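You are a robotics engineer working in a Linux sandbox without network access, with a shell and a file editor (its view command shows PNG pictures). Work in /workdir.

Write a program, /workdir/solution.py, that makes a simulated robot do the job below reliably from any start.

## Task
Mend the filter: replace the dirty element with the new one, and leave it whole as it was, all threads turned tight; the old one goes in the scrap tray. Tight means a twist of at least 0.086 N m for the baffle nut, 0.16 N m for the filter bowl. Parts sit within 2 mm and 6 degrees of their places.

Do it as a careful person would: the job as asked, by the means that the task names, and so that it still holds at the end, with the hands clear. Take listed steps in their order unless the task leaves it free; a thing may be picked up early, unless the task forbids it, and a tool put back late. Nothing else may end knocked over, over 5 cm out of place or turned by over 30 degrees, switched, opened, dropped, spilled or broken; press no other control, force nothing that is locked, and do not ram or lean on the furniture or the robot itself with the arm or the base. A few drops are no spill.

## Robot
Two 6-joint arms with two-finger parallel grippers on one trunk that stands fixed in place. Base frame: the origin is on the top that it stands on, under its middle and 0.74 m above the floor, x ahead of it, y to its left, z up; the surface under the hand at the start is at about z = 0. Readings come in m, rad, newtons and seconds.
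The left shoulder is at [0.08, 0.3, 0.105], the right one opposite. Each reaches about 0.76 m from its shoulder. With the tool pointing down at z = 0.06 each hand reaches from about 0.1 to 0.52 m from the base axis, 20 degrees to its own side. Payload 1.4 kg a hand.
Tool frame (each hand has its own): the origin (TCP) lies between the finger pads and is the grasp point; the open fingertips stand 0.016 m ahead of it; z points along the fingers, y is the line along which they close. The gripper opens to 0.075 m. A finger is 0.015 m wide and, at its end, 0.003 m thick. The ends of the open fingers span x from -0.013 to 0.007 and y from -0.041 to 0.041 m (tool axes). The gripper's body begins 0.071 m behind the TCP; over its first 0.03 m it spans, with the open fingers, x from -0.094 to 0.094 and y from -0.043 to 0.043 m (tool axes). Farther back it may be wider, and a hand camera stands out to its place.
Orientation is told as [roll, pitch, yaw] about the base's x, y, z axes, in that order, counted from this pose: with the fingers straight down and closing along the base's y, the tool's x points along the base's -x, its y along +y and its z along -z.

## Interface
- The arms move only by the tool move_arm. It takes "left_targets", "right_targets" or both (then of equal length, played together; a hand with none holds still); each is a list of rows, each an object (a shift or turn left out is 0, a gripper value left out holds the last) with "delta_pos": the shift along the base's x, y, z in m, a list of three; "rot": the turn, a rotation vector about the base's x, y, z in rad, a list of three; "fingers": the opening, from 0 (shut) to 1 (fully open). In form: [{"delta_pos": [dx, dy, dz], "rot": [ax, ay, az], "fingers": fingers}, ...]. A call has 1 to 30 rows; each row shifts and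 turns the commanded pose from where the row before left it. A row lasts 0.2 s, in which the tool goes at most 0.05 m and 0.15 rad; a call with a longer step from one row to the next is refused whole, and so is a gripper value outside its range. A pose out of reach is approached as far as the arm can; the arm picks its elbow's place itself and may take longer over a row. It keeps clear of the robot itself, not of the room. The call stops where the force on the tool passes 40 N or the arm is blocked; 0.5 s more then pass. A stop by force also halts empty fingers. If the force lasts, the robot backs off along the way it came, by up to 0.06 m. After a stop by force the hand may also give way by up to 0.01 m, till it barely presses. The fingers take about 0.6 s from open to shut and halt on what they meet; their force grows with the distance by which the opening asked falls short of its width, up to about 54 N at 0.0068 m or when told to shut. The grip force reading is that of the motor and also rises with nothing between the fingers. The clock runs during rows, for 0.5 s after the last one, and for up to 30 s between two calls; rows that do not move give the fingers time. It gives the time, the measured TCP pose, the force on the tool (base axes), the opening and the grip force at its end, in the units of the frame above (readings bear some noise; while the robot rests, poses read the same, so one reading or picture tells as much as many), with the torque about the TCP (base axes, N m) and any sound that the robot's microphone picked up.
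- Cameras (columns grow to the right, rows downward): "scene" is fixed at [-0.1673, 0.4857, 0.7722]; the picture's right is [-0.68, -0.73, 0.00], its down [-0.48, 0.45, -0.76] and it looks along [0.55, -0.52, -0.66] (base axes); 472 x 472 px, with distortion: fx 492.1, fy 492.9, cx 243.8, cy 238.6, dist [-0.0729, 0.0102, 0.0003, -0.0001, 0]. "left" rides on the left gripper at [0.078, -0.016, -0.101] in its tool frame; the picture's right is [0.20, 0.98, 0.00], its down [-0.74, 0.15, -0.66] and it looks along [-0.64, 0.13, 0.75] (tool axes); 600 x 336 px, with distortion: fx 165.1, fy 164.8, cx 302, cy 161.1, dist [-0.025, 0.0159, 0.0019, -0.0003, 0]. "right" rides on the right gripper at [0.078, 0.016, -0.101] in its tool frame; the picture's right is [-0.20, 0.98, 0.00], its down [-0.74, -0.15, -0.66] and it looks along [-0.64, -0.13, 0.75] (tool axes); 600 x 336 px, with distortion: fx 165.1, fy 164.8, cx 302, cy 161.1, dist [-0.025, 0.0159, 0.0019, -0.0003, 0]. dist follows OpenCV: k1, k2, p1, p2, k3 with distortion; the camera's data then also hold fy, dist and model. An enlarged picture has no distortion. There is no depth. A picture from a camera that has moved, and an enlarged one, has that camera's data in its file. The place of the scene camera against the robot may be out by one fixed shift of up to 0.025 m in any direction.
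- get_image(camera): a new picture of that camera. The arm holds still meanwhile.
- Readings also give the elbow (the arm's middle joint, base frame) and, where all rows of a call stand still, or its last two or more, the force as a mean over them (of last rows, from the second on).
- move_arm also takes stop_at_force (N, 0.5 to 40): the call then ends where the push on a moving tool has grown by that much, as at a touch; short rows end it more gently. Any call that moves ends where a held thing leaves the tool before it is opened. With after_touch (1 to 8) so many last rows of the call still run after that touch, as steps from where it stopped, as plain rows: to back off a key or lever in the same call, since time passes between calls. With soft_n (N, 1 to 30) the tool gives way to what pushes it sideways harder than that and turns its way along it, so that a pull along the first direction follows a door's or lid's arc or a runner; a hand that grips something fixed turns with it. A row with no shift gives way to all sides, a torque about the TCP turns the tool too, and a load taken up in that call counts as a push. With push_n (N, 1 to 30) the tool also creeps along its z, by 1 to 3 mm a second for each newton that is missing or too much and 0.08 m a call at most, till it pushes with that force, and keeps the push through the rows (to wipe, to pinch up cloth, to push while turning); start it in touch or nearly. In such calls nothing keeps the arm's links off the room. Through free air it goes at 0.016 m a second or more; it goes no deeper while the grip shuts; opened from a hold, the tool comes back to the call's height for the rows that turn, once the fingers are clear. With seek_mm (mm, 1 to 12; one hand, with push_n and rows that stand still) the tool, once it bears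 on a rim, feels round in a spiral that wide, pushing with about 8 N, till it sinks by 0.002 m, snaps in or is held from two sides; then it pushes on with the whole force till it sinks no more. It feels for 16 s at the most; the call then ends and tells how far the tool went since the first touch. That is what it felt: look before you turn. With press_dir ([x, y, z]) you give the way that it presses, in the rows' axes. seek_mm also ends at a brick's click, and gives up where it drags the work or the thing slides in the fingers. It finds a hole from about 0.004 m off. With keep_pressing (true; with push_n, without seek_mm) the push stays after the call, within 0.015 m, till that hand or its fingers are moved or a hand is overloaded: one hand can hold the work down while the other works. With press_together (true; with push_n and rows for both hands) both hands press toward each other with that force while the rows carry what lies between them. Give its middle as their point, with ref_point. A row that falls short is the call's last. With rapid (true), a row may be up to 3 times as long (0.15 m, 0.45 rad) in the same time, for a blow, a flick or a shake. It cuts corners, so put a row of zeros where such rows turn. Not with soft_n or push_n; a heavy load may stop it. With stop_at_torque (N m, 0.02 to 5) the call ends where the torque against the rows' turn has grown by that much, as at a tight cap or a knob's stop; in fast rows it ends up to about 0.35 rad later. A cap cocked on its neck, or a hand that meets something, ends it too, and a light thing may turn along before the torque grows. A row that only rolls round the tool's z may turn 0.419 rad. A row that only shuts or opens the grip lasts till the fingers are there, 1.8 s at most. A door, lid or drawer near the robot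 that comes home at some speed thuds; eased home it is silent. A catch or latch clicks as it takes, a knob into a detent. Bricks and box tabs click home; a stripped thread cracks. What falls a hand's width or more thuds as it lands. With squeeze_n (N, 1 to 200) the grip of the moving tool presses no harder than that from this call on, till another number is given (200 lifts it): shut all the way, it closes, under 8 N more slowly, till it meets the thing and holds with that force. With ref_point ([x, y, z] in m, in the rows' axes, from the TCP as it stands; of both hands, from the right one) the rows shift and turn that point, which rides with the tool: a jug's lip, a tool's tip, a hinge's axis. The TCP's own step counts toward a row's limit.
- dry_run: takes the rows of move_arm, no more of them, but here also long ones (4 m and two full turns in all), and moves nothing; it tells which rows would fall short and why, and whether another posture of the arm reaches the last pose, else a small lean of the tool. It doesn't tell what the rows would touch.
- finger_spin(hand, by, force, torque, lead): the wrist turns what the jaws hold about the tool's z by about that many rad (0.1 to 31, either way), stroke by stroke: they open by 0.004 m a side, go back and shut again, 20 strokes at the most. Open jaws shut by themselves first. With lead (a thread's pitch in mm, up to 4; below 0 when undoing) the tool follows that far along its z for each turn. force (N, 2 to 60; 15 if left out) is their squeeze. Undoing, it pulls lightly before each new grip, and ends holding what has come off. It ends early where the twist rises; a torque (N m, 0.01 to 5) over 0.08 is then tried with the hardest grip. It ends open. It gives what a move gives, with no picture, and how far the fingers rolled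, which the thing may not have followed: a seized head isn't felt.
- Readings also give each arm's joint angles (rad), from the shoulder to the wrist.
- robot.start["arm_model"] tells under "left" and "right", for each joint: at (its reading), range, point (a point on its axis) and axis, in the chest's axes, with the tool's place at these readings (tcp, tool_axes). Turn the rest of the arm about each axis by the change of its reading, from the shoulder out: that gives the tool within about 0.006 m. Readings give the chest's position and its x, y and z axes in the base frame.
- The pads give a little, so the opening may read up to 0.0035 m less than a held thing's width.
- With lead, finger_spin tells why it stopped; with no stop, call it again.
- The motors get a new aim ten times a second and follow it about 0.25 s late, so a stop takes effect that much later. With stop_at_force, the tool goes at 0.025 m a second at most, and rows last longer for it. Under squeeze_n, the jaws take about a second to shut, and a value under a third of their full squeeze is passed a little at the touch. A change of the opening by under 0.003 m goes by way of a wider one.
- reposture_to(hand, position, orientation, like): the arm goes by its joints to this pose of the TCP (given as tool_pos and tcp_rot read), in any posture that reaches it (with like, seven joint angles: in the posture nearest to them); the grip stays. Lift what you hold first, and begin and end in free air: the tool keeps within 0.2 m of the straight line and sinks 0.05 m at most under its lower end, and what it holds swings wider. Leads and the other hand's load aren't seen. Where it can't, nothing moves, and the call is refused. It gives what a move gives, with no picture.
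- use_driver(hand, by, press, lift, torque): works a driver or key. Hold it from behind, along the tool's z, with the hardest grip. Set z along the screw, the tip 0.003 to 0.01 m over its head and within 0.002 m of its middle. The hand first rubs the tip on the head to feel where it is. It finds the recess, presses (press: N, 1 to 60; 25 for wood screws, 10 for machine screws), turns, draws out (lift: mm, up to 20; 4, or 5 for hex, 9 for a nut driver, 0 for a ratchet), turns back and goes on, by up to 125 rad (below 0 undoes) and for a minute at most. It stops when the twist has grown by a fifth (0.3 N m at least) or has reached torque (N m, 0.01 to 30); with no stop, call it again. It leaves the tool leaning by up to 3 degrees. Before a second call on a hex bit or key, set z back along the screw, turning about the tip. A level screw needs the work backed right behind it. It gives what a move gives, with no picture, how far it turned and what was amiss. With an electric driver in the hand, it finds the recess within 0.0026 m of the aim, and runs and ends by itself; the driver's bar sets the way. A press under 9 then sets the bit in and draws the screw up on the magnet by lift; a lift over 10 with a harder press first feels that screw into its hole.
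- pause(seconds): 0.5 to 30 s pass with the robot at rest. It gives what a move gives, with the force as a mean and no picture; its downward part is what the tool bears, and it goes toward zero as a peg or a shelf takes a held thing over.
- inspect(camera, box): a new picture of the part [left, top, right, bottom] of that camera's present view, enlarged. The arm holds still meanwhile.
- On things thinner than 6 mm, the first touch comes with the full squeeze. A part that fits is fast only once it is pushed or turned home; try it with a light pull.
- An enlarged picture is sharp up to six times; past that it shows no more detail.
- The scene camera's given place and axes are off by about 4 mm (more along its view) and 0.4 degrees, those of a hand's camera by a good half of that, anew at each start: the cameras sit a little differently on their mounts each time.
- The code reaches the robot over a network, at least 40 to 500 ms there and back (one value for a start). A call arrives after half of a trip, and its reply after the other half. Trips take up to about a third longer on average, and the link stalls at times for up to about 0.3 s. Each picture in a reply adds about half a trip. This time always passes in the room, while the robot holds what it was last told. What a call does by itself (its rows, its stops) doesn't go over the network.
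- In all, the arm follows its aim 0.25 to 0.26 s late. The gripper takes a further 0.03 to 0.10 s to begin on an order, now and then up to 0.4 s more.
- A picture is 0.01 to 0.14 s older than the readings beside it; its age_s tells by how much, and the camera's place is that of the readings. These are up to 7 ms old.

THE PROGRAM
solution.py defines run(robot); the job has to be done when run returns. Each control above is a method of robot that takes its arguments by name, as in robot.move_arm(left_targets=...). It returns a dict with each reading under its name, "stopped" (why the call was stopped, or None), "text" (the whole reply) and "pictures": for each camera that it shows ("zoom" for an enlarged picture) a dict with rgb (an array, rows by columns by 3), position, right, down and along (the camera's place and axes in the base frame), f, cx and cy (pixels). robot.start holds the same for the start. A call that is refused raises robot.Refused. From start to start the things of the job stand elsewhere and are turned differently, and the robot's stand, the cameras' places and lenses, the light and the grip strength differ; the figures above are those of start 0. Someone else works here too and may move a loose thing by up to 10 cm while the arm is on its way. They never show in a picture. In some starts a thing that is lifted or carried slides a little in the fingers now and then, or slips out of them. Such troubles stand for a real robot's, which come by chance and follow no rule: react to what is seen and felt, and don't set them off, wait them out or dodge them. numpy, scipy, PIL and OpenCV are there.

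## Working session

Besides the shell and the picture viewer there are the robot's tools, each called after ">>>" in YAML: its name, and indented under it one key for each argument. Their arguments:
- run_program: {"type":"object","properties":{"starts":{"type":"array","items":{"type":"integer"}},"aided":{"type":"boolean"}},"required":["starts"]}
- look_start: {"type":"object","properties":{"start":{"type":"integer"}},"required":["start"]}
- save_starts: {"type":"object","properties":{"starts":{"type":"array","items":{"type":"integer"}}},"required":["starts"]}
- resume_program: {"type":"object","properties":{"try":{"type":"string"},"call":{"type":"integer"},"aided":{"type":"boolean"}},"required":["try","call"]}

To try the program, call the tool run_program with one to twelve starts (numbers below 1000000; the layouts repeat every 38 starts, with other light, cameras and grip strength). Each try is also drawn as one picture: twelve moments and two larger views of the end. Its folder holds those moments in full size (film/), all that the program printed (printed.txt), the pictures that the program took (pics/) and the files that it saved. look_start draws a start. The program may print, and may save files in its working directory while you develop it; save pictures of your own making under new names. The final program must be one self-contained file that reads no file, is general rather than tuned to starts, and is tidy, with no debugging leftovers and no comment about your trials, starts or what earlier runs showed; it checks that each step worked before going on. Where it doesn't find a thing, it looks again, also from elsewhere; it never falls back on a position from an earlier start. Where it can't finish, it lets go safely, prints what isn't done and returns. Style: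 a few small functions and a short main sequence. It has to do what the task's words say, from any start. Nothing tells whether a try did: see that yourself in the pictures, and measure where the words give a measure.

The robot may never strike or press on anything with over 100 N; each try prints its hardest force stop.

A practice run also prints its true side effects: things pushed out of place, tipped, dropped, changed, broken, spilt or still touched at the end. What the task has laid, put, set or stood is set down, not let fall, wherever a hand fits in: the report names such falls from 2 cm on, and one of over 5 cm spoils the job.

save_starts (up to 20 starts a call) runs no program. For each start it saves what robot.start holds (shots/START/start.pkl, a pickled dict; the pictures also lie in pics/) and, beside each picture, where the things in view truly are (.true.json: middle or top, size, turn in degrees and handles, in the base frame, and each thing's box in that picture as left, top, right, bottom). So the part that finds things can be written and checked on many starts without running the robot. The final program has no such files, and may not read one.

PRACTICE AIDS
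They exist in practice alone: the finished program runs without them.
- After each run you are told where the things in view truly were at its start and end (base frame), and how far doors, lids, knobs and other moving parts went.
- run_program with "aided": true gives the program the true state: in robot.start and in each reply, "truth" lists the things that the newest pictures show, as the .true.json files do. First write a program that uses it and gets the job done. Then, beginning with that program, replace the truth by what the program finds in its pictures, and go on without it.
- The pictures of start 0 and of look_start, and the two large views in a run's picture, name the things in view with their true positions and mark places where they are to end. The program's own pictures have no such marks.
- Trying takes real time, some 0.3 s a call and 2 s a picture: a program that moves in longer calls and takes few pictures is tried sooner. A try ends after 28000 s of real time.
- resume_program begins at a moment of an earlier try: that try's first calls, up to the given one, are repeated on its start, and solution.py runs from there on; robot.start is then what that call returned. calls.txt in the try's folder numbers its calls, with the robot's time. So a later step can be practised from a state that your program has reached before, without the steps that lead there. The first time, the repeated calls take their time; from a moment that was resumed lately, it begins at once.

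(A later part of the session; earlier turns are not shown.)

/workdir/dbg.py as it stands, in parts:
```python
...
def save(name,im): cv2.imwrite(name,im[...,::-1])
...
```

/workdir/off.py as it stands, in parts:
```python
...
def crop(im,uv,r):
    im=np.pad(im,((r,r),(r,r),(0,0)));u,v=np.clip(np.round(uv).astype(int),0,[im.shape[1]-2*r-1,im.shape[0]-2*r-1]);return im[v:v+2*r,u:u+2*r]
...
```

>>> run_program:
  starts: [240,278,316,354,392,266,304,246,248,236,237,239]
  aided: false

```text
start 240: the program ran to its end; ended at 679 s after 384 calls; force stops 0; side effects: none; picture: runs/051_start240/film.png
truly, at the start (base frame, m): new element middle [0.138, -0.249, 0.014], turned 176.0 degrees; baffle nut middle [0.268, -0.375, 0.091], turned -90.0 degrees; filter bowl middle [0.268, -0.375, 0.086], turned -90.0 degrees; bowl guard middle [0.268, -0.375, 0.074], turned -90.0 degrees; dirty element middle [0.268, -0.375, 0.068], turned -90.0 degrees; scrap tray top [0.119, -0.486, 0.004], turned 141.0 degrees; signal tower leaflet middle [0.537, 0.185, 0.133], turned -90.0 degrees; air filter leaflet middle [0.458, -0.431, 0.133], turned -93.0 degrees; buzzer middle [0.318, 0.06, 0.014], turned 90.0 degrees; scrap tray middle [0.119, -0.486, 0.015], turned -39.0 degrees; red lens middle [0.198, 0.08, 0.029], turned 90.0 degrees; green lens middle [0.228, -0.005, 0.029], turned 90.0 degrees
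truly, at the end (base frame, m): new element middle [0.268, -0.376, 0.068], turned -114.0 degrees; baffle nut middle [0.268, -0.375, 0.091], turned -57.0 degrees; filter bowl middle [0.268, -0.375, 0.086], turned 57.0 degrees; bowl guard middle [0.268, -0.375, 0.074], turned -92.0 degrees; air filter leaflet middle [0.458, -0.431, 0.133], turned -93.0 degrees; red lens middle [0.198, 0.08, 0.029], turned 90.0 degrees; scrap tray middle [0.119, -0.486, 0.015], turned -39.0 degrees; buzzer middle [0.318, 0.06, 0.014], turned 90.0 degrees; signal tower leaflet middle [0.537, 0.185, 0.133], turned -90.0 degrees; green lens middle [0.228, -0.005, 0.029], turned 90.0 degrees
The filter is mended.

start 278: the program ran to its end; ended at 783 s after 451 calls; force stops 0; side effects: none; picture: runs/051_start278/film.png
truly, at the start (base frame, m): baffle nut middle [0.268, -0.375, 0.091], turned -90.0 degrees; filter bowl middle [0.268, -0.375, 0.086], turned -90.0 degrees; bowl guard middle [0.268, -0.375, 0.074], turned -90.0 degrees; dirty element middle [0.268, -0.375, 0.068], turned -90.0 degrees; scrap tray top [0.119, -0.486, 0.004], turned 141.0 degrees; signal tower leaflet middle [0.537, 0.185, 0.133], turned -90.0 degrees; air filter leaflet middle [0.458, -0.431, 0.133], turned -93.0 degrees; buzzer middle [0.318, 0.06, 0.014], turned 90.0 degrees; scrap tray middle [0.119, -0.486, 0.015], turned -39.0 degrees; red lens middle [0.198, 0.08, 0.029], turned 90.0 degrees; green lens middle [0.228, -0.005, 0.029], turned 90.0 degrees
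truly, at the end (base frame, m): new element middle [0.269, -0.375, 0.068], turned 99.0 degrees; baffle nut middle [0.268, -0.375, 0.091], turned -66.0 degrees; filter bowl middle [0.268, -0.375, 0.086], turned 57.0 degrees; bowl guard middle [0.268, -0.375, 0.074], turned -93.0 degrees; dirty element middle [0.117, -0.486, 0.018], turned 165.0 degrees; scrap tray top [0.119, -0.486, 0.004], turned 141.0 degrees; air filter leaflet middle [0.458, -0.431, 0.133], turned -93.0 degrees; red lens middle [0.198, 0.08, 0.029], turned 90.0 degrees; scrap tray middle [0.119, -0.486, 0.015], turned -39.0 degrees; buzzer middle [0.318, 0.06, 0.014], turned 90.0 degrees; signal tower leaflet middle [0.537, 0.185, 0.133], turned -90.0 degrees; green lens middle [0.228, -0.005, 0.029], turned 90.0 degrees
The filter is mended.

start 316: the program ran to its end; ended at 589 s after 418 calls; force stops 0; side effects: none; picture: runs/051_start316/film.png
truly, at the start (base frame, m): new element middle [0.138, -0.249, 0.014], turned 176.0 degrees; baffle nut middle [0.268, -0.375, 0.091], turned -90.0 degrees; filter bowl middle [0.268, -0.375, 0.086], turned -90.0 degrees; bowl guard middle [0.268, -0.375, 0.074], turned -90.0 degrees; dirty element middle [0.268, -0.375, 0.068], turned -90.0 degrees; signal tower leaflet middle [0.537, 0.185, 0.133], turned -90.0 degrees; air filter leaflet middle [0.458, -0.431, 0.133], turned -93.0 degrees; buzzer middle [0.318, 0.06, 0.014], turned 90.0 degrees; scrap tray middle [0.119, -0.486, 0.015], turned -39.0 degrees; red lens middle [0.198, 0.08, 0.029], turned 90.0 degrees; green lens middle [0.228, -0.005, 0.029], turned 90.0 degrees
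truly, at the end (base frame, m): new element middle [0.268, -0.375, 0.068], turned -123.0 degrees; baffle nut middle [0.268, -0.375, 0.091], turned -59.0 degrees; filter bowl middle [0.268, -0.375, 0.086], turned 57.0 degrees; bowl guard middle [0.268, -0.375, 0.074], turned -93.0 degrees; dirty element middle [0.118, -0.486, 0.018], turned 169.0 degrees; air filter leaflet middle [0.458, -0.431, 0.133], turned -93.0 degrees; red lens middle [0.198, 0.08, 0.029], turned 90.0 degrees; scrap tray middle [0.119, -0.486, 0.015], turned -39.0 degrees; buzzer middle [0.318, 0.06, 0.014], turned 90.0 degrees; signal tower leaflet middle [0.537, 0.185, 0.133], turned -90.0 degrees; green lens middle [0.228, -0.005, 0.029], turned 90.0 degrees
Setback with the baffle nut: the baffle nut is not in the fingers as it should be
The fingers met the flange of the baffle nut and grip again higher up.
The filter is mended.

start 354: the program ran to its end; ended at 572 s after 388 calls; force stops 0; side effects: none; picture: runs/051_start354/film.png
truly, at the start (base frame, m): baffle nut middle [0.268, -0.375, 0.091], turned -90.0 degrees; filter bowl middle [0.268, -0.375, 0.086], turned -90.0 degrees; bowl guard middle [0.268, -0.375, 0.074], turned -90.0 degrees; dirty element middle [0.268, -0.375, 0.068], turned -90.0 degrees; scrap tray top [0.119, -0.486, 0.004], turned 141.0 degrees; signal tower leaflet middle [0.537, 0.185, 0.133], turned -90.0 degrees; air filter leaflet middle [0.458, -0.431, 0.133], turned -93.0 degrees; buzzer middle [0.318, 0.06, 0.014], turned 90.0 degrees; scrap tray middle [0.119, -0.486, 0.015], turned -39.0 degrees; red lens middle [0.198, 0.08, 0.029], turned 90.0 degrees; green lens middle [0.228, -0.005, 0.029], turned 90.0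 degrees
truly, at the end (base frame, m): new element middle [0.268, -0.375, 0.068], turned 99.0 degrees; baffle nut middle [0.268, -0.375, 0.091], turned -59.0 degrees; filter bowl middle [0.268, -0.375, 0.086], turned 63.0 degrees; bowl guard middle [0.268, -0.375, 0.074], turned -89.0 degrees; dirty element middle [0.115, -0.489, 0.018], turned 166.0 degrees; scrap tray top [0.119, -0.486, 0.004], turned 141.0 degrees; air filter leaflet middle [0.458, -0.431, 0.133], turned -93.0 degrees; red lens middle [0.198, 0.08, 0.029], turned 90.0 degrees; scrap tray middle [0.119, -0.486, 0.015], turned -39.0 degrees; buzzer middle [0.318, 0.06, 0.014], turned 90.0 degrees; signal tower leaflet middle [0.537, 0.185, 0.133], turned -90.0 degrees; green lens middle [0.228, -0.005, 0.029], turned 90.0 degrees
The filter is mended.

start 392: the program ran to its end; ended at 696 s after 423 calls; force stops 0; side effects: none; picture: runs/051_start392/film.png
truly, at the start (base frame, m): new element middle [0.138, -0.249, 0.014], turned 176.0 degrees; baffle nut middle [0.268, -0.375, 0.091], turned -90.0 degrees; filter bowl middle [0.268, -0.375, 0.086], turned -90.0 degrees; bowl guard middle [0.268, -0.375, 0.074], turned -90.0 degrees; dirty element middle [0.268, -0.375, 0.068], turned -90.0 degrees; signal tower leaflet middle [0.537, 0.185, 0.133], turned -90.0 degrees; air filter leaflet middle [0.458, -0.431, 0.133], turned -93.0 degrees; buzzer middle [0.318, 0.06, 0.014], turned 90.0 degrees; scrap tray middle [0.119, -0.486, 0.015], turned -39.0 degrees; red lens middle [0.198, 0.08, 0.029], turned 90.0 degrees; green lens middle [0.228, -0.005, 0.029], turned 90.0 degrees
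truly, at the end (base frame, m): new element middle [0.268, -0.375, 0.068], turned 73.0 degrees; baffle nut middle [0.268, -0.375, 0.091], turned -63.0 degrees; filter bowl middle [0.268, -0.375, 0.086], turned 59.0 degrees; bowl guard middle [0.268, -0.375, 0.074], turned -90.0 degrees; air filter leaflet middle [0.458, -0.431, 0.133], turned -93.0 degrees; red lens middle [0.198, 0.08, 0.029], turned 90.0 degrees; scrap tray middle [0.119, -0.486, 0.015], turned -39.0 degrees; buzzer middle [0.318, 0.06, 0.014], turned 90.0 degrees; signal tower leaflet middle [0.537, 0.185, 0.133], turned -90.0 degrees; green lens middle [0.228, -0.005, 0.029], turned 90.0 degrees
Setback with the new element: the new element is not seen in its seat
The filter is mended.

start 266: the program ran to its end; ended at 577 s after 397 calls; force stops 0; side effects: none; picture: runs/051_start266/film.png
truly, at the start (base frame, m): new element middle [0.228, 0.089, 0.014], turned 23.0 degrees; baffle nut middle [0.368, 0.075, 0.091], turned -90.0 degrees; filter bowl middle [0.368, 0.075, 0.086], turned -90.0 degrees; bowl guard middle [0.368, 0.075, 0.074], turned -90.0 degrees; dirty element middle [0.368, 0.075, 0.068], turned -90.0 degrees; scrap tray top [0.338, -0.125, 0.004], turned 97.0 degrees; green lens middle [0.328, 0.445, 0.029], turned 90.0 degrees; air filter leaflet middle [0.555, 0.179, 0.133], turned -83.0 degrees; scrap tray middle [0.338, -0.125, 0.015], turned -83.0 degrees; buzzer middle [0.418, 0.51, 0.014], turned 90.0 degrees; red lens middle [0.298, 0.53, 0.029], turned 90.0 degrees; signal tower leaflet middle [0.637, 0.635, 0.133], turned -90.0 degrees
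truly, at the end (base frame, m): new element middle [0.368, 0.075, 0.068], turned 39.0 degrees; baffle nut middle [0.368, 0.075, 0.091], turned -62.0 degrees; filter bowl middle [0.368, 0.075, 0.086], turned -81.0 degrees; bowl guard middle [0.368, 0.075, 0.074], turned -90.0 degrees; dirty element middle [0.337, -0.126, 0.018], turned -50.0 degrees; scrap tray top [0.338, -0.125, 0.004], turned 97.0 degrees; green lens middle [0.328, 0.445, 0.029], turned 90.0 degrees; scrap tray middle [0.338, -0.125, 0.015], turned -83.0 degrees; red lens middle [0.298, 0.53, 0.029], turned 90.0 degrees; buzzer middle [0.418, 0.51, 0.014], turned 90.0 degrees; air filter leaflet middle [0.555, 0.179, 0.133], turned -83.0 degrees
The filter is mended.

start 304: the program ran to its end; ended at 670 s after 377 calls; force stops 0; side effects: none; picture: runs/051_start304/film.png
truly, at the start (base frame, m): new element middle [0.228, 0.089, 0.014], turned 23.0 degrees; baffle nut middle [0.368, 0.075, 0.091], turned -90.0 degrees; filter bowl middle [0.368, 0.075, 0.086], turned -90.0 degrees; bowl guard middle [0.368, 0.075, 0.074], turned -90.0 degrees; dirty element middle [0.368, 0.075, 0.068], turned -90.0 degrees; scrap tray top [0.338, -0.125, 0.004], turned 97.0 degrees; green lens middle [0.328, 0.445, 0.029], turned 90.0 degrees; air filter leaflet middle [0.555, 0.179, 0.133], turned -83.0 degrees; scrap tray middle [0.338, -0.125, 0.015], turned -83.0 degrees; buzzer middle [0.418, 0.51, 0.014], turned 90.0 degrees; red lens middle [0.298, 0.53, 0.029], turned 90.0 degrees; signal tower leaflet middle [0.637, 0.635, 0.133], turned -90.0 degrees
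truly, at the end (base frame, m): new element middle [0.368, 0.075, 0.068], turned -31.0 degrees; baffle nut middle [0.368, 0.075, 0.091], turned -58.0 degrees; filter bowl middle [0.368, 0.075, 0.086], turned 56.0 degrees; bowl guard middle [0.368, 0.075, 0.074], turned -91.0 degrees; dirty element middle [0.337, -0.127, 0.018], turned -50.0 degrees; scrap tray top [0.338, -0.125, 0.004], turned 97.0 degrees; scrap tray middle [0.338, -0.125, 0.015], turned -83.0 degrees; air filter leaflet middle [0.555, 0.179, 0.133], turned -83.0 degrees
The filter is mended.

start 246: the program ran to its end; ended at 728 s after 418 calls; force stops 0; side effects: none; picture: runs/051_start246/film.png
truly, at the start (base frame, m): new element middle [0.176, 0.067, 0.014], turned -140.0 degrees; baffle nut middle [0.268, 0.075, 0.091], turned -90.0 degrees; filter bowl middle [0.268, 0.075, 0.086], turned -90.0 degrees; bowl guard middle [0.268, 0.075, 0.074], turned -90.0 degrees; scrap tray top [0.176, -0.055, 0.004], turned 68.0 degrees; green lens middle [0.228, 0.445, 0.029], turned 90.0 degrees; buzzer middle [0.318, 0.51, 0.014], turned 90.0 degrees; air filter leaflet middle [0.448, -0.002, 0.133], turned -85.0 degrees; red lens middle [0.198, 0.53, 0.029], turned 90.0 degrees; scrap tray middle [0.176, -0.055, 0.015], turned -112.0 degrees; signal tower leaflet middle [0.537, 0.635, 0.133], turned -90.0 degrees
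truly, at the end (base frame, m): new element middle [0.268, 0.075, 0.068], turned -149.0 degrees; baffle nut middle [0.268, 0.075, 0.091], turned -66.0 degrees; filter bowl middle [0.268, 0.075, 0.086], turned 63.0 degrees; bowl guard middle [0.268, 0.075, 0.074], turned -87.0 degrees; dirty element middle [0.174, -0.056, 0.018], turned -98.0 degrees; scrap tray top [0.176, -0.055, 0.004], turned 68.0 degrees; green lens middle [0.228, 0.445, 0.029], turned 90.0 degrees; buzzer middle [0.318, 0.51, 0.014], turned 90.0 degrees; red lens middle [0.198, 0.53, 0.029], turned 90.0 degrees; scrap tray middle [0.176, -0.055, 0.015], turned -112.0 degrees; air filter leaflet middle [0.448, -0.002, 0.133], turned -85.0 degrees; signal tower leaflet middle [0.537, 0.635, 0.133], turned -90.0 degrees
The filter is mended.

start 248: the program ran to its end; ended at 584 s after 382 calls; force stops 0; side effects: none; picture: runs/051_start248/film.png
truly, at the start (base frame, m): new element middle [0.213, -0.182, 0.014], turned -111.0 degrees; baffle nut middle [0.218, -0.325, 0.091], turned -90.0 degrees; filter bowl middle [0.218, -0.325, 0.086], turned -90.0 degrees; bowl guard middle [0.218, -0.325, 0.074], turned -90.0 degrees; dirty element middle [0.218, -0.325, 0.068], turned -90.0 degrees; scrap tray top [0.171, -0.496, 0.004], turned 79.0 degrees; signal tower leaflet middle [0.488, 0.235, 0.133], turned -90.0 degrees; air filter leaflet middle [0.431, -0.242, 0.133], turned -79.0 degrees; buzzer middle [0.268, 0.11, 0.014], turned 90.0 degrees; scrap tray middle [0.171, -0.496, 0.015], turned -101.0 degrees; red lens middle [0.148, 0.13, 0.029], turned 90.0 degrees; green lens middle [0.178, 0.045, 0.029], turned 90.0 degrees
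truly, at the end (base frame, m): new element middle [0.218, -0.324, 0.068], turned 80.0 degrees; baffle nut middle [0.218, -0.325, 0.091], turned -57.0 degrees; filter bowl middle [0.218, -0.325, 0.086], turned 58.0 degrees; bowl guard middle [0.218, -0.325, 0.074], turned -90.0 degrees; dirty element middle [0.168, -0.492, 0.018], turned -135.0 degrees; scrap tray top [0.171, -0.496, 0.004], turned 79.0 degrees; air filter leaflet middle [0.431, -0.242, 0.133], turned -79.0 degrees; red lens middle [0.148, 0.13, 0.029], turned 90.0 degrees; signal tower leaflet middle [0.488, 0.235, 0.133], turned -90.0 degrees; buzzer middle [0.268, 0.11, 0.014], turned 90.0 degrees; scrap tray middle [0.171, -0.496, 0.015], turned -101.0 degrees; green lens middle [0.178, 0.045, 0.029], turned 90.0 degrees
The filter is mended.

start 236: the program ran to its end; ended at 636 s after 404 calls; force stops 0; side effects: none; picture: runs/051_start236/film.png
truly, at the start (base frame, m): baffle nut middle [0.368, 0.075, 0.091], turned -90.0 degrees; filter bowl middle [0.368, 0.075, 0.086], turned -90.0 degrees; bowl guard middle [0.368, 0.075, 0.074], turned -90.0 degrees; dirty element middle [0.368, 0.075, 0.068], turned -90.0 degrees; green lens middle [0.328, 0.445, 0.029], turned 90.0 degrees; scrap tray middle [0.306, -0.118, 0.015], turned -86.0 degrees; buzzer middle [0.418, 0.51, 0.014], turned 90.0 degrees; red lens middle [0.298, 0.53, 0.029], turned 90.0 degrees; air filter leaflet middle [0.583, 0.081, 0.133], turned -94.0 degrees; signal tower leaflet middle [0.637, 0.635, 0.133], turned -90.0 degrees
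truly, at the end (base frame, m): new element middle [0.368, 0.075, 0.068], turned -118.0 degrees; baffle nut middle [0.368, 0.075, 0.091], turned -68.0 degrees; filter bowl middle [0.368, 0.075, 0.086], turned 60.0 degrees; bowl guard middle [0.368, 0.075, 0.074], turned -90.0 degrees; dirty element middle [0.303, -0.123, 0.018], turned -71.0 degrees; scrap tray top [0.306, -0.118, 0.004], turned 94.0 degrees; green lens middle [0.328, 0.445, 0.029], turned 90.0 degrees; scrap tray middle [0.306, -0.118, 0.015], turned -86.0 degrees; red lens middle [0.298, 0.53, 0.029], turned 90.0 degrees; buzzer middle [0.418, 0.51, 0.014], turned 90.0 degrees; air filter leaflet middle [0.583, 0.081, 0.133], turned -94.0 degrees
The filter is mended.

start 237: the program ran to its end; ended at 530 s after 357 calls; force stops 0; side effects: none; picture: runs/051_start237/film.png
truly, at the start (base frame, m): new element middle [0.241, -0.107, 0.014], turned -166.0 degrees; baffle nut middle [0.268, -0.275, 0.091], turned -90.0 degrees; filter bowl middle [0.268, -0.275, 0.086], turned -90.0 degrees; bowl guard middle [0.268, -0.275, 0.074], turned -90.0 degrees; dirty element middle [0.268, -0.275, 0.068], turned -90.0 degrees; scrap tray top [0.197, -0.442, 0.004], turned 128.0 degrees; signal tower leaflet middle [0.537, 0.285, 0.133], turned -90.0 degrees; air filter leaflet middle [0.476, -0.242, 0.133], turned -78.0 degrees; buzzer middle [0.318, 0.16, 0.014], turned 90.0 degrees; scrap tray middle [0.197, -0.442, 0.015], turned -52.0 degrees; green lens middle [0.228, 0.095, 0.029], turned 90.0 degrees
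truly, at the end (base frame, m): new element middle [0.268, -0.275, 0.068], turned 153.0 degrees; baffle nut middle [0.268, -0.275, 0.091], turned -59.0 degrees; filter bowl middle [0.268, -0.275, 0.086], turned 57.0 degrees; bowl guard middle [0.268, -0.275, 0.074], turned -91.0 degrees; dirty element middle [0.195, -0.439, 0.018], turned -60.0 degrees; scrap tray top [0.197, -0.442, 0.004], turned 128.0 degrees; red lens middle [0.198, 0.18, 0.029], turned 90.0 degrees; buzzer middle [0.318, 0.16, 0.014], turned 90.0 degrees; scrap tray middle [0.197, -0.442, 0.015], turned -52.0 degrees; air filter leaflet middle [0.476, -0.242, 0.133], turned -78.0 degrees; green lens middle [0.228, 0.095, 0.029], turned 90.0 degrees; signal tower leaflet middle [0.537, 0.285, 0.133], turned -90.0 degrees
The filter is mended.

start 239: the program ran to its end; ended at 546 s after 367 calls; force stops 0; side effects: none; picture: runs/051_start239/film.png
truly, at the start (base frame, m): new element middle [0.209, -0.253, 0.014], turned -58.0 degrees; baffle nut middle [0.268, -0.375, 0.091], turned -90.0 degrees; filter bowl middle [0.268, -0.375, 0.086], turned -90.0 degrees; bowl guard middle [0.268, -0.375, 0.074], turned -90.0 degrees; dirty element middle [0.268, -0.375, 0.068], turned -90.0 degrees; scrap tray top [0.186, -0.456, 0.004], turned -62.0 degrees; air filter leaflet middle [0.446, -0.37, 0.133], turned -80.0 degrees; signal tower leaflet middle [0.537, 0.185, 0.133], turned -90.0 degrees; scrap tray middle [0.186, -0.456, 0.015], turned 118.0 degrees; buzzer middle [0.318, 0.06, 0.014], turned 90.0 degrees; red lens middle [0.198, 0.08, 0.029], turned 90.0 degrees; green lens middle [0.228, -0.005, 0.029], turned 90.0 degrees
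truly, at the end (base frame, m): new element middle [0.268, -0.376, 0.068], turned -153.0 degrees; baffle nut middle [0.268, -0.375, 0.091], turned -63.0 degrees; filter bowl middle [0.268, -0.375, 0.086], turned 56.0 degrees; bowl guard middle [0.268, -0.375, 0.074], turned -89.0 degrees; dirty element middle [0.184, -0.459, 0.018], turned -29.0 degrees; scrap tray top [0.187, -0.458, 0.004], turned -62.0 degrees; air filter leaflet middle [0.446, -0.37, 0.133], turned -80.0 degrees; scrap tray middle [0.187, -0.458, 0.015], turned 118.0 degrees; buzzer middle [0.318, 0.06, 0.014], turned 90.0 degrees; signal tower leaflet middle [0.537, 0.185, 0.133], turned -90.0 degrees; green lens middle [0.228, -0.005, 0.029], turned 90.0 degrees
The filter is mended.
```

```bash
cd /workdir && for s in 316 392; do ls runs/051_start$s/pics | grep png | awk -F_ '$1>100' | tr '\n' ' '; echo; done; python3 - <<'E'
from PIL import Image, ImageDraw
import glob, numpy as np
def num(f): return int(f.split('/')[-1].split('_')[0])
def sheet(fs,out):
    S=Image.new('RGB',(420*4,240*((len(fs)+3)//4)))
    for k,f in enumerate(fs):
        im=Image.open(f).convert('RGB'); im.thumbnail((420,240)); ImageDraw.Draw(im).text((4,4),f.split('/')[1][-3:]+' '+f.split('/')[-1],fill=(255,0,0)); S.paste(im,(420*(k%4),240*(k//4)))
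    S.save(out)
P=lambda s,lo,hi:[f for f in sorted(glob.glob(f'runs/051_start{s}/pics/*.png')) if lo<=num(f)<=hi]
sheet(P(392,225,400)[:20],'/tmp/s392.png')
sheet(P(316,130,262)[:12],'/tmp/s316.png')
S=Image.new('RGB',(1280,800))
for k,s in enumerate((240,392)): S.paste(Image.open(f'runs/051_start{s}/film.png').crop((0,600,1280,1000)),(0,400*k))
S.save('/tmp/ends.png')
E
```

```text
119_right.png 137_zoom.png 142_zoom.png 152_zoom.png 153_zoom.png 156_zoom.png 231_right.png 249_zoom.png 252_zoom.png 259_zoom.png 273_zoom.png 318_zoom.png 324_zoom.png 325_zoom.png 333_zoom.png 334_zoom.png 337_zoom.png 349_zoom.png 350_zoom.png 403_zoom.png 404_zoom.png 407_zoom.png 413_zoom.png 414_zoom.png 444_zoom.png 445_zoom.png 448_zoom.png 454_zoom.png 455_zoom.png 463_zoom.png 464_zoom.png 
101_zoom.png 131_right.png 147_zoom.png 152_zoom.png 225_right.png 242_zoom.png 245_zoom.png 253_zoom.png 269_zoom.png 306_zoom.png 312_zoom.png 313_zoom.png 321_zoom.png 322_zoom.png 324_zoom.png 325_zoom.png 328_zoom.png 334_zoom.png 335_zoom.png 344_zoom.png 345_zoom.png 348_zoom.png 354_zoom.png 355_zoom.png 412_zoom.png 413_zoom.png 416_zoom.png 423_zoom.png 424_zoom.png 450_zoom.png 451_zoom.png 454_zoom.png 461_zoom.png 462_zoom.png 470_zoom.png 471_zoom.png 
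```

View /tmp/ends.png

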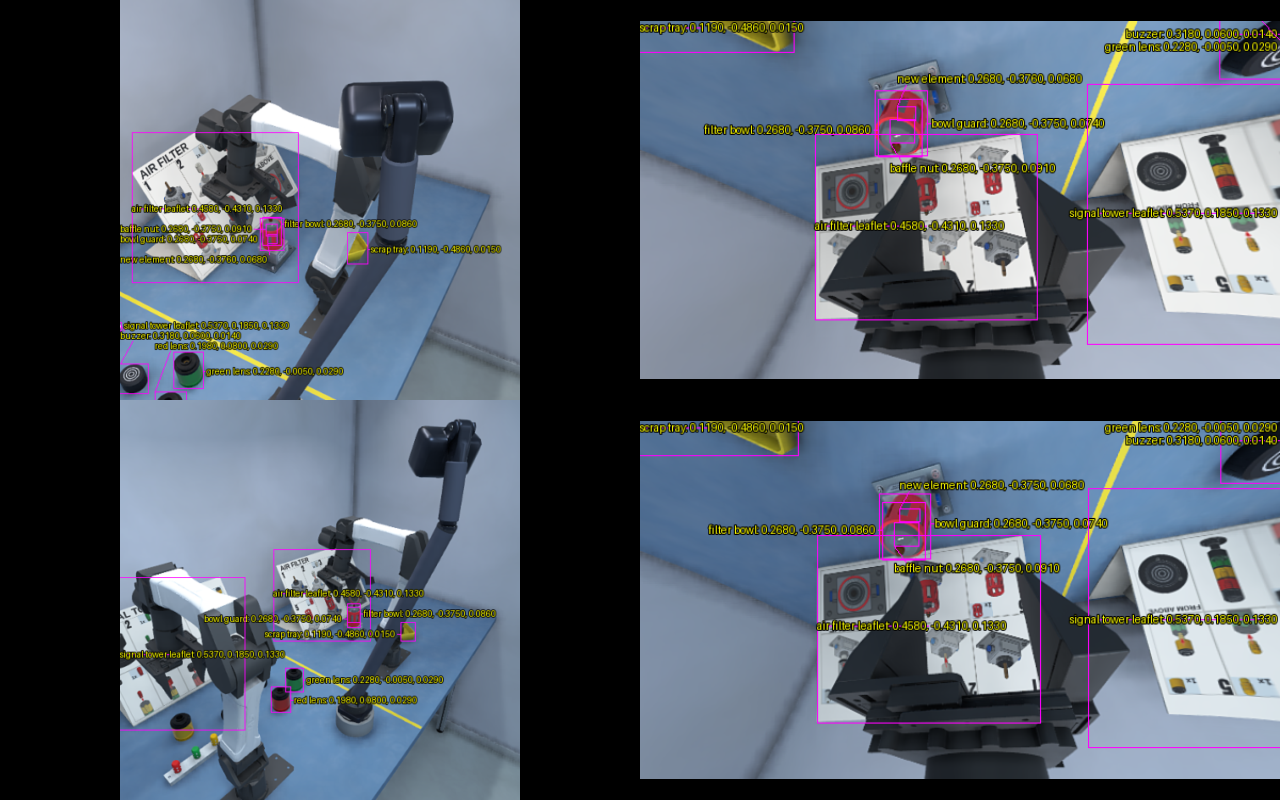

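View /tmp/s392.png

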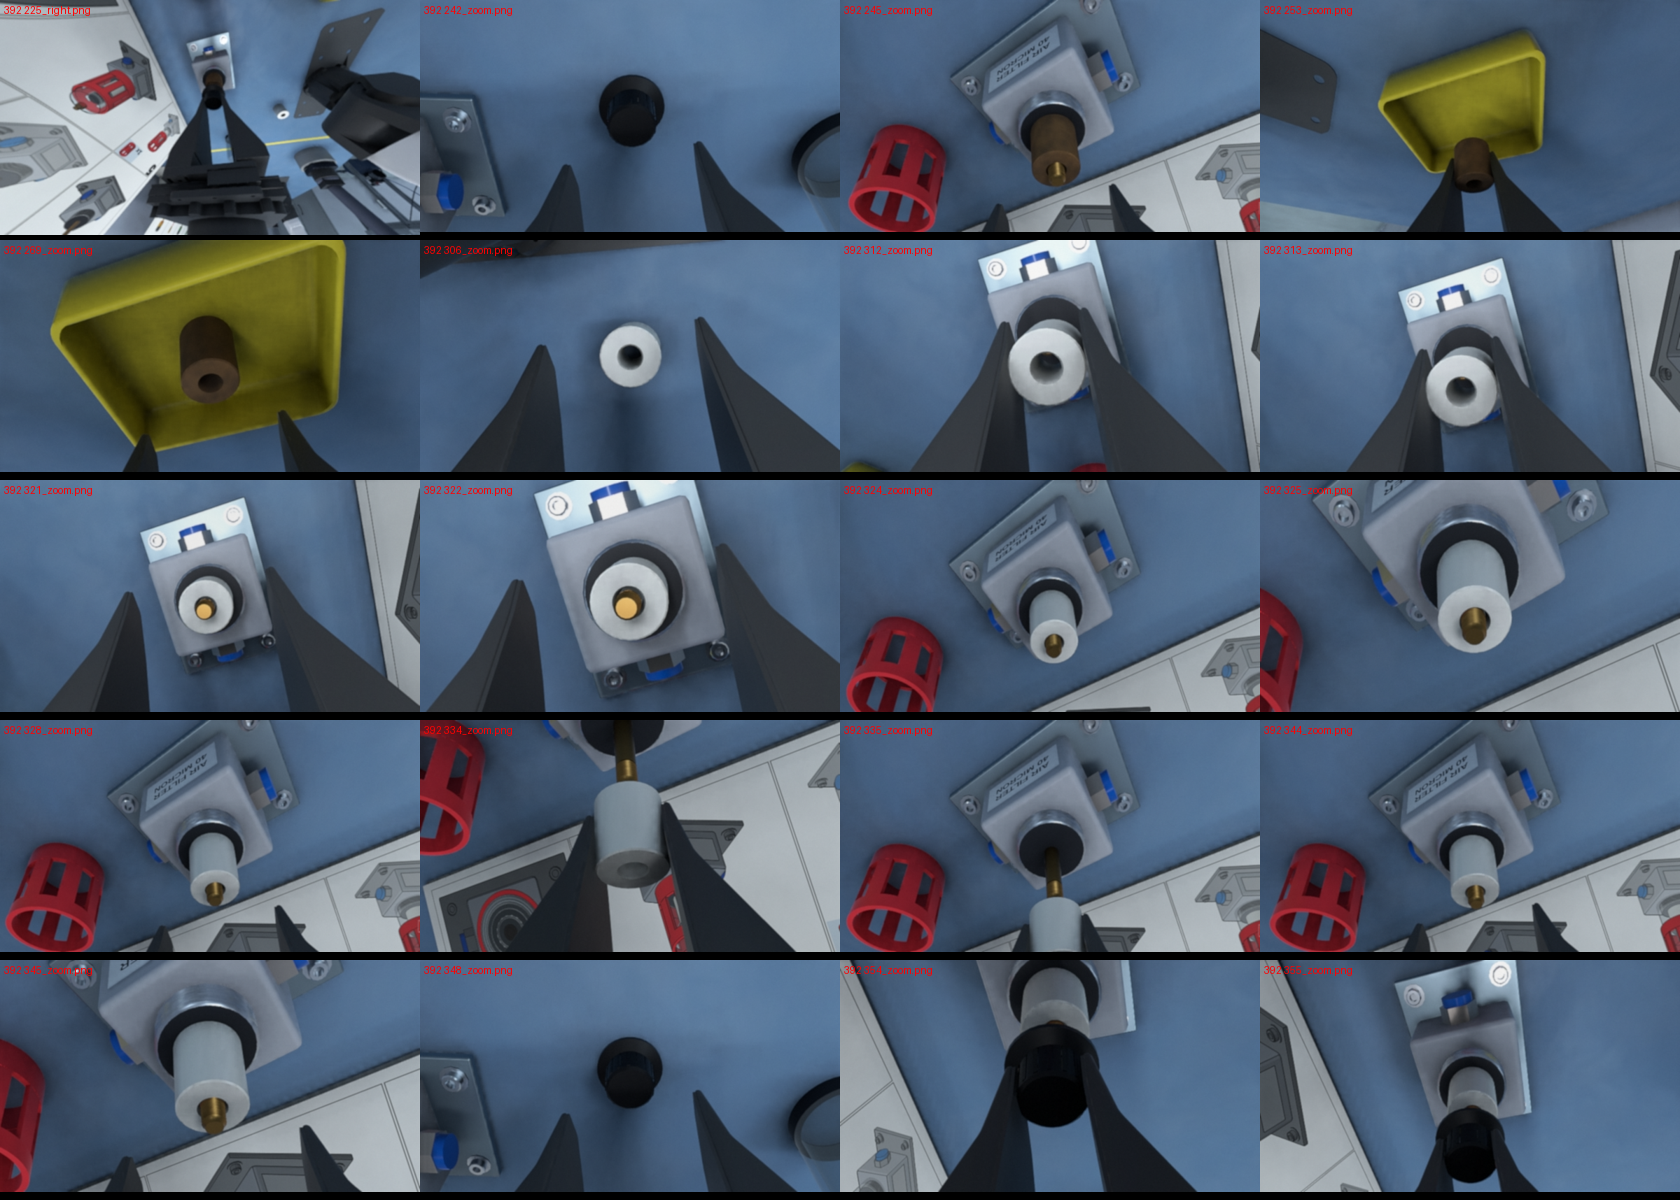

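View /tmp/s316.png

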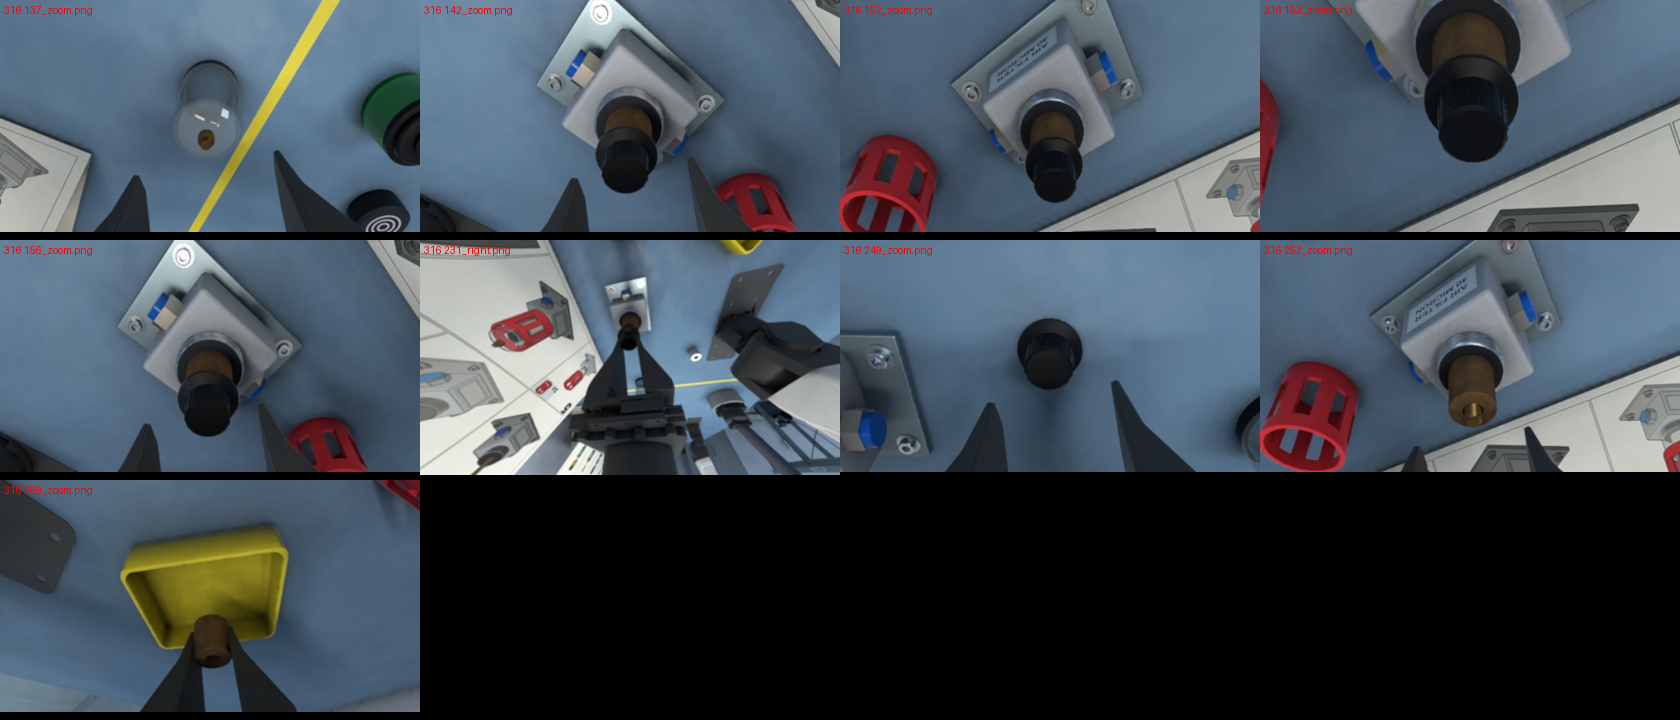

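```bash
cd /workdir && cmp job_v9.py solution.py && echo final && python3 - <<'E'
from PIL import Image, ImageDraw
import glob
num=lambda f:int(f.split('/')[-1].split('_')[0])
fs=[f for f in sorted(glob.glob('runs/051_start240/pics/*.png')) if 205<=num(f)<=320][:8]
S=Image.new('RGB',(420*4,480))
for k,f in enumerate(fs):
    im=Image.open(f).convert('RGB'); im.thumbnail((420,240)); ImageDraw.Draw(im).text((4,4),f.split('/')[-1],fill=(255,0,0)); S.paste(im,(420*(k%4),240*(k//4)))
S.save('/tmp/s240.png')
E
```

```text
final
```

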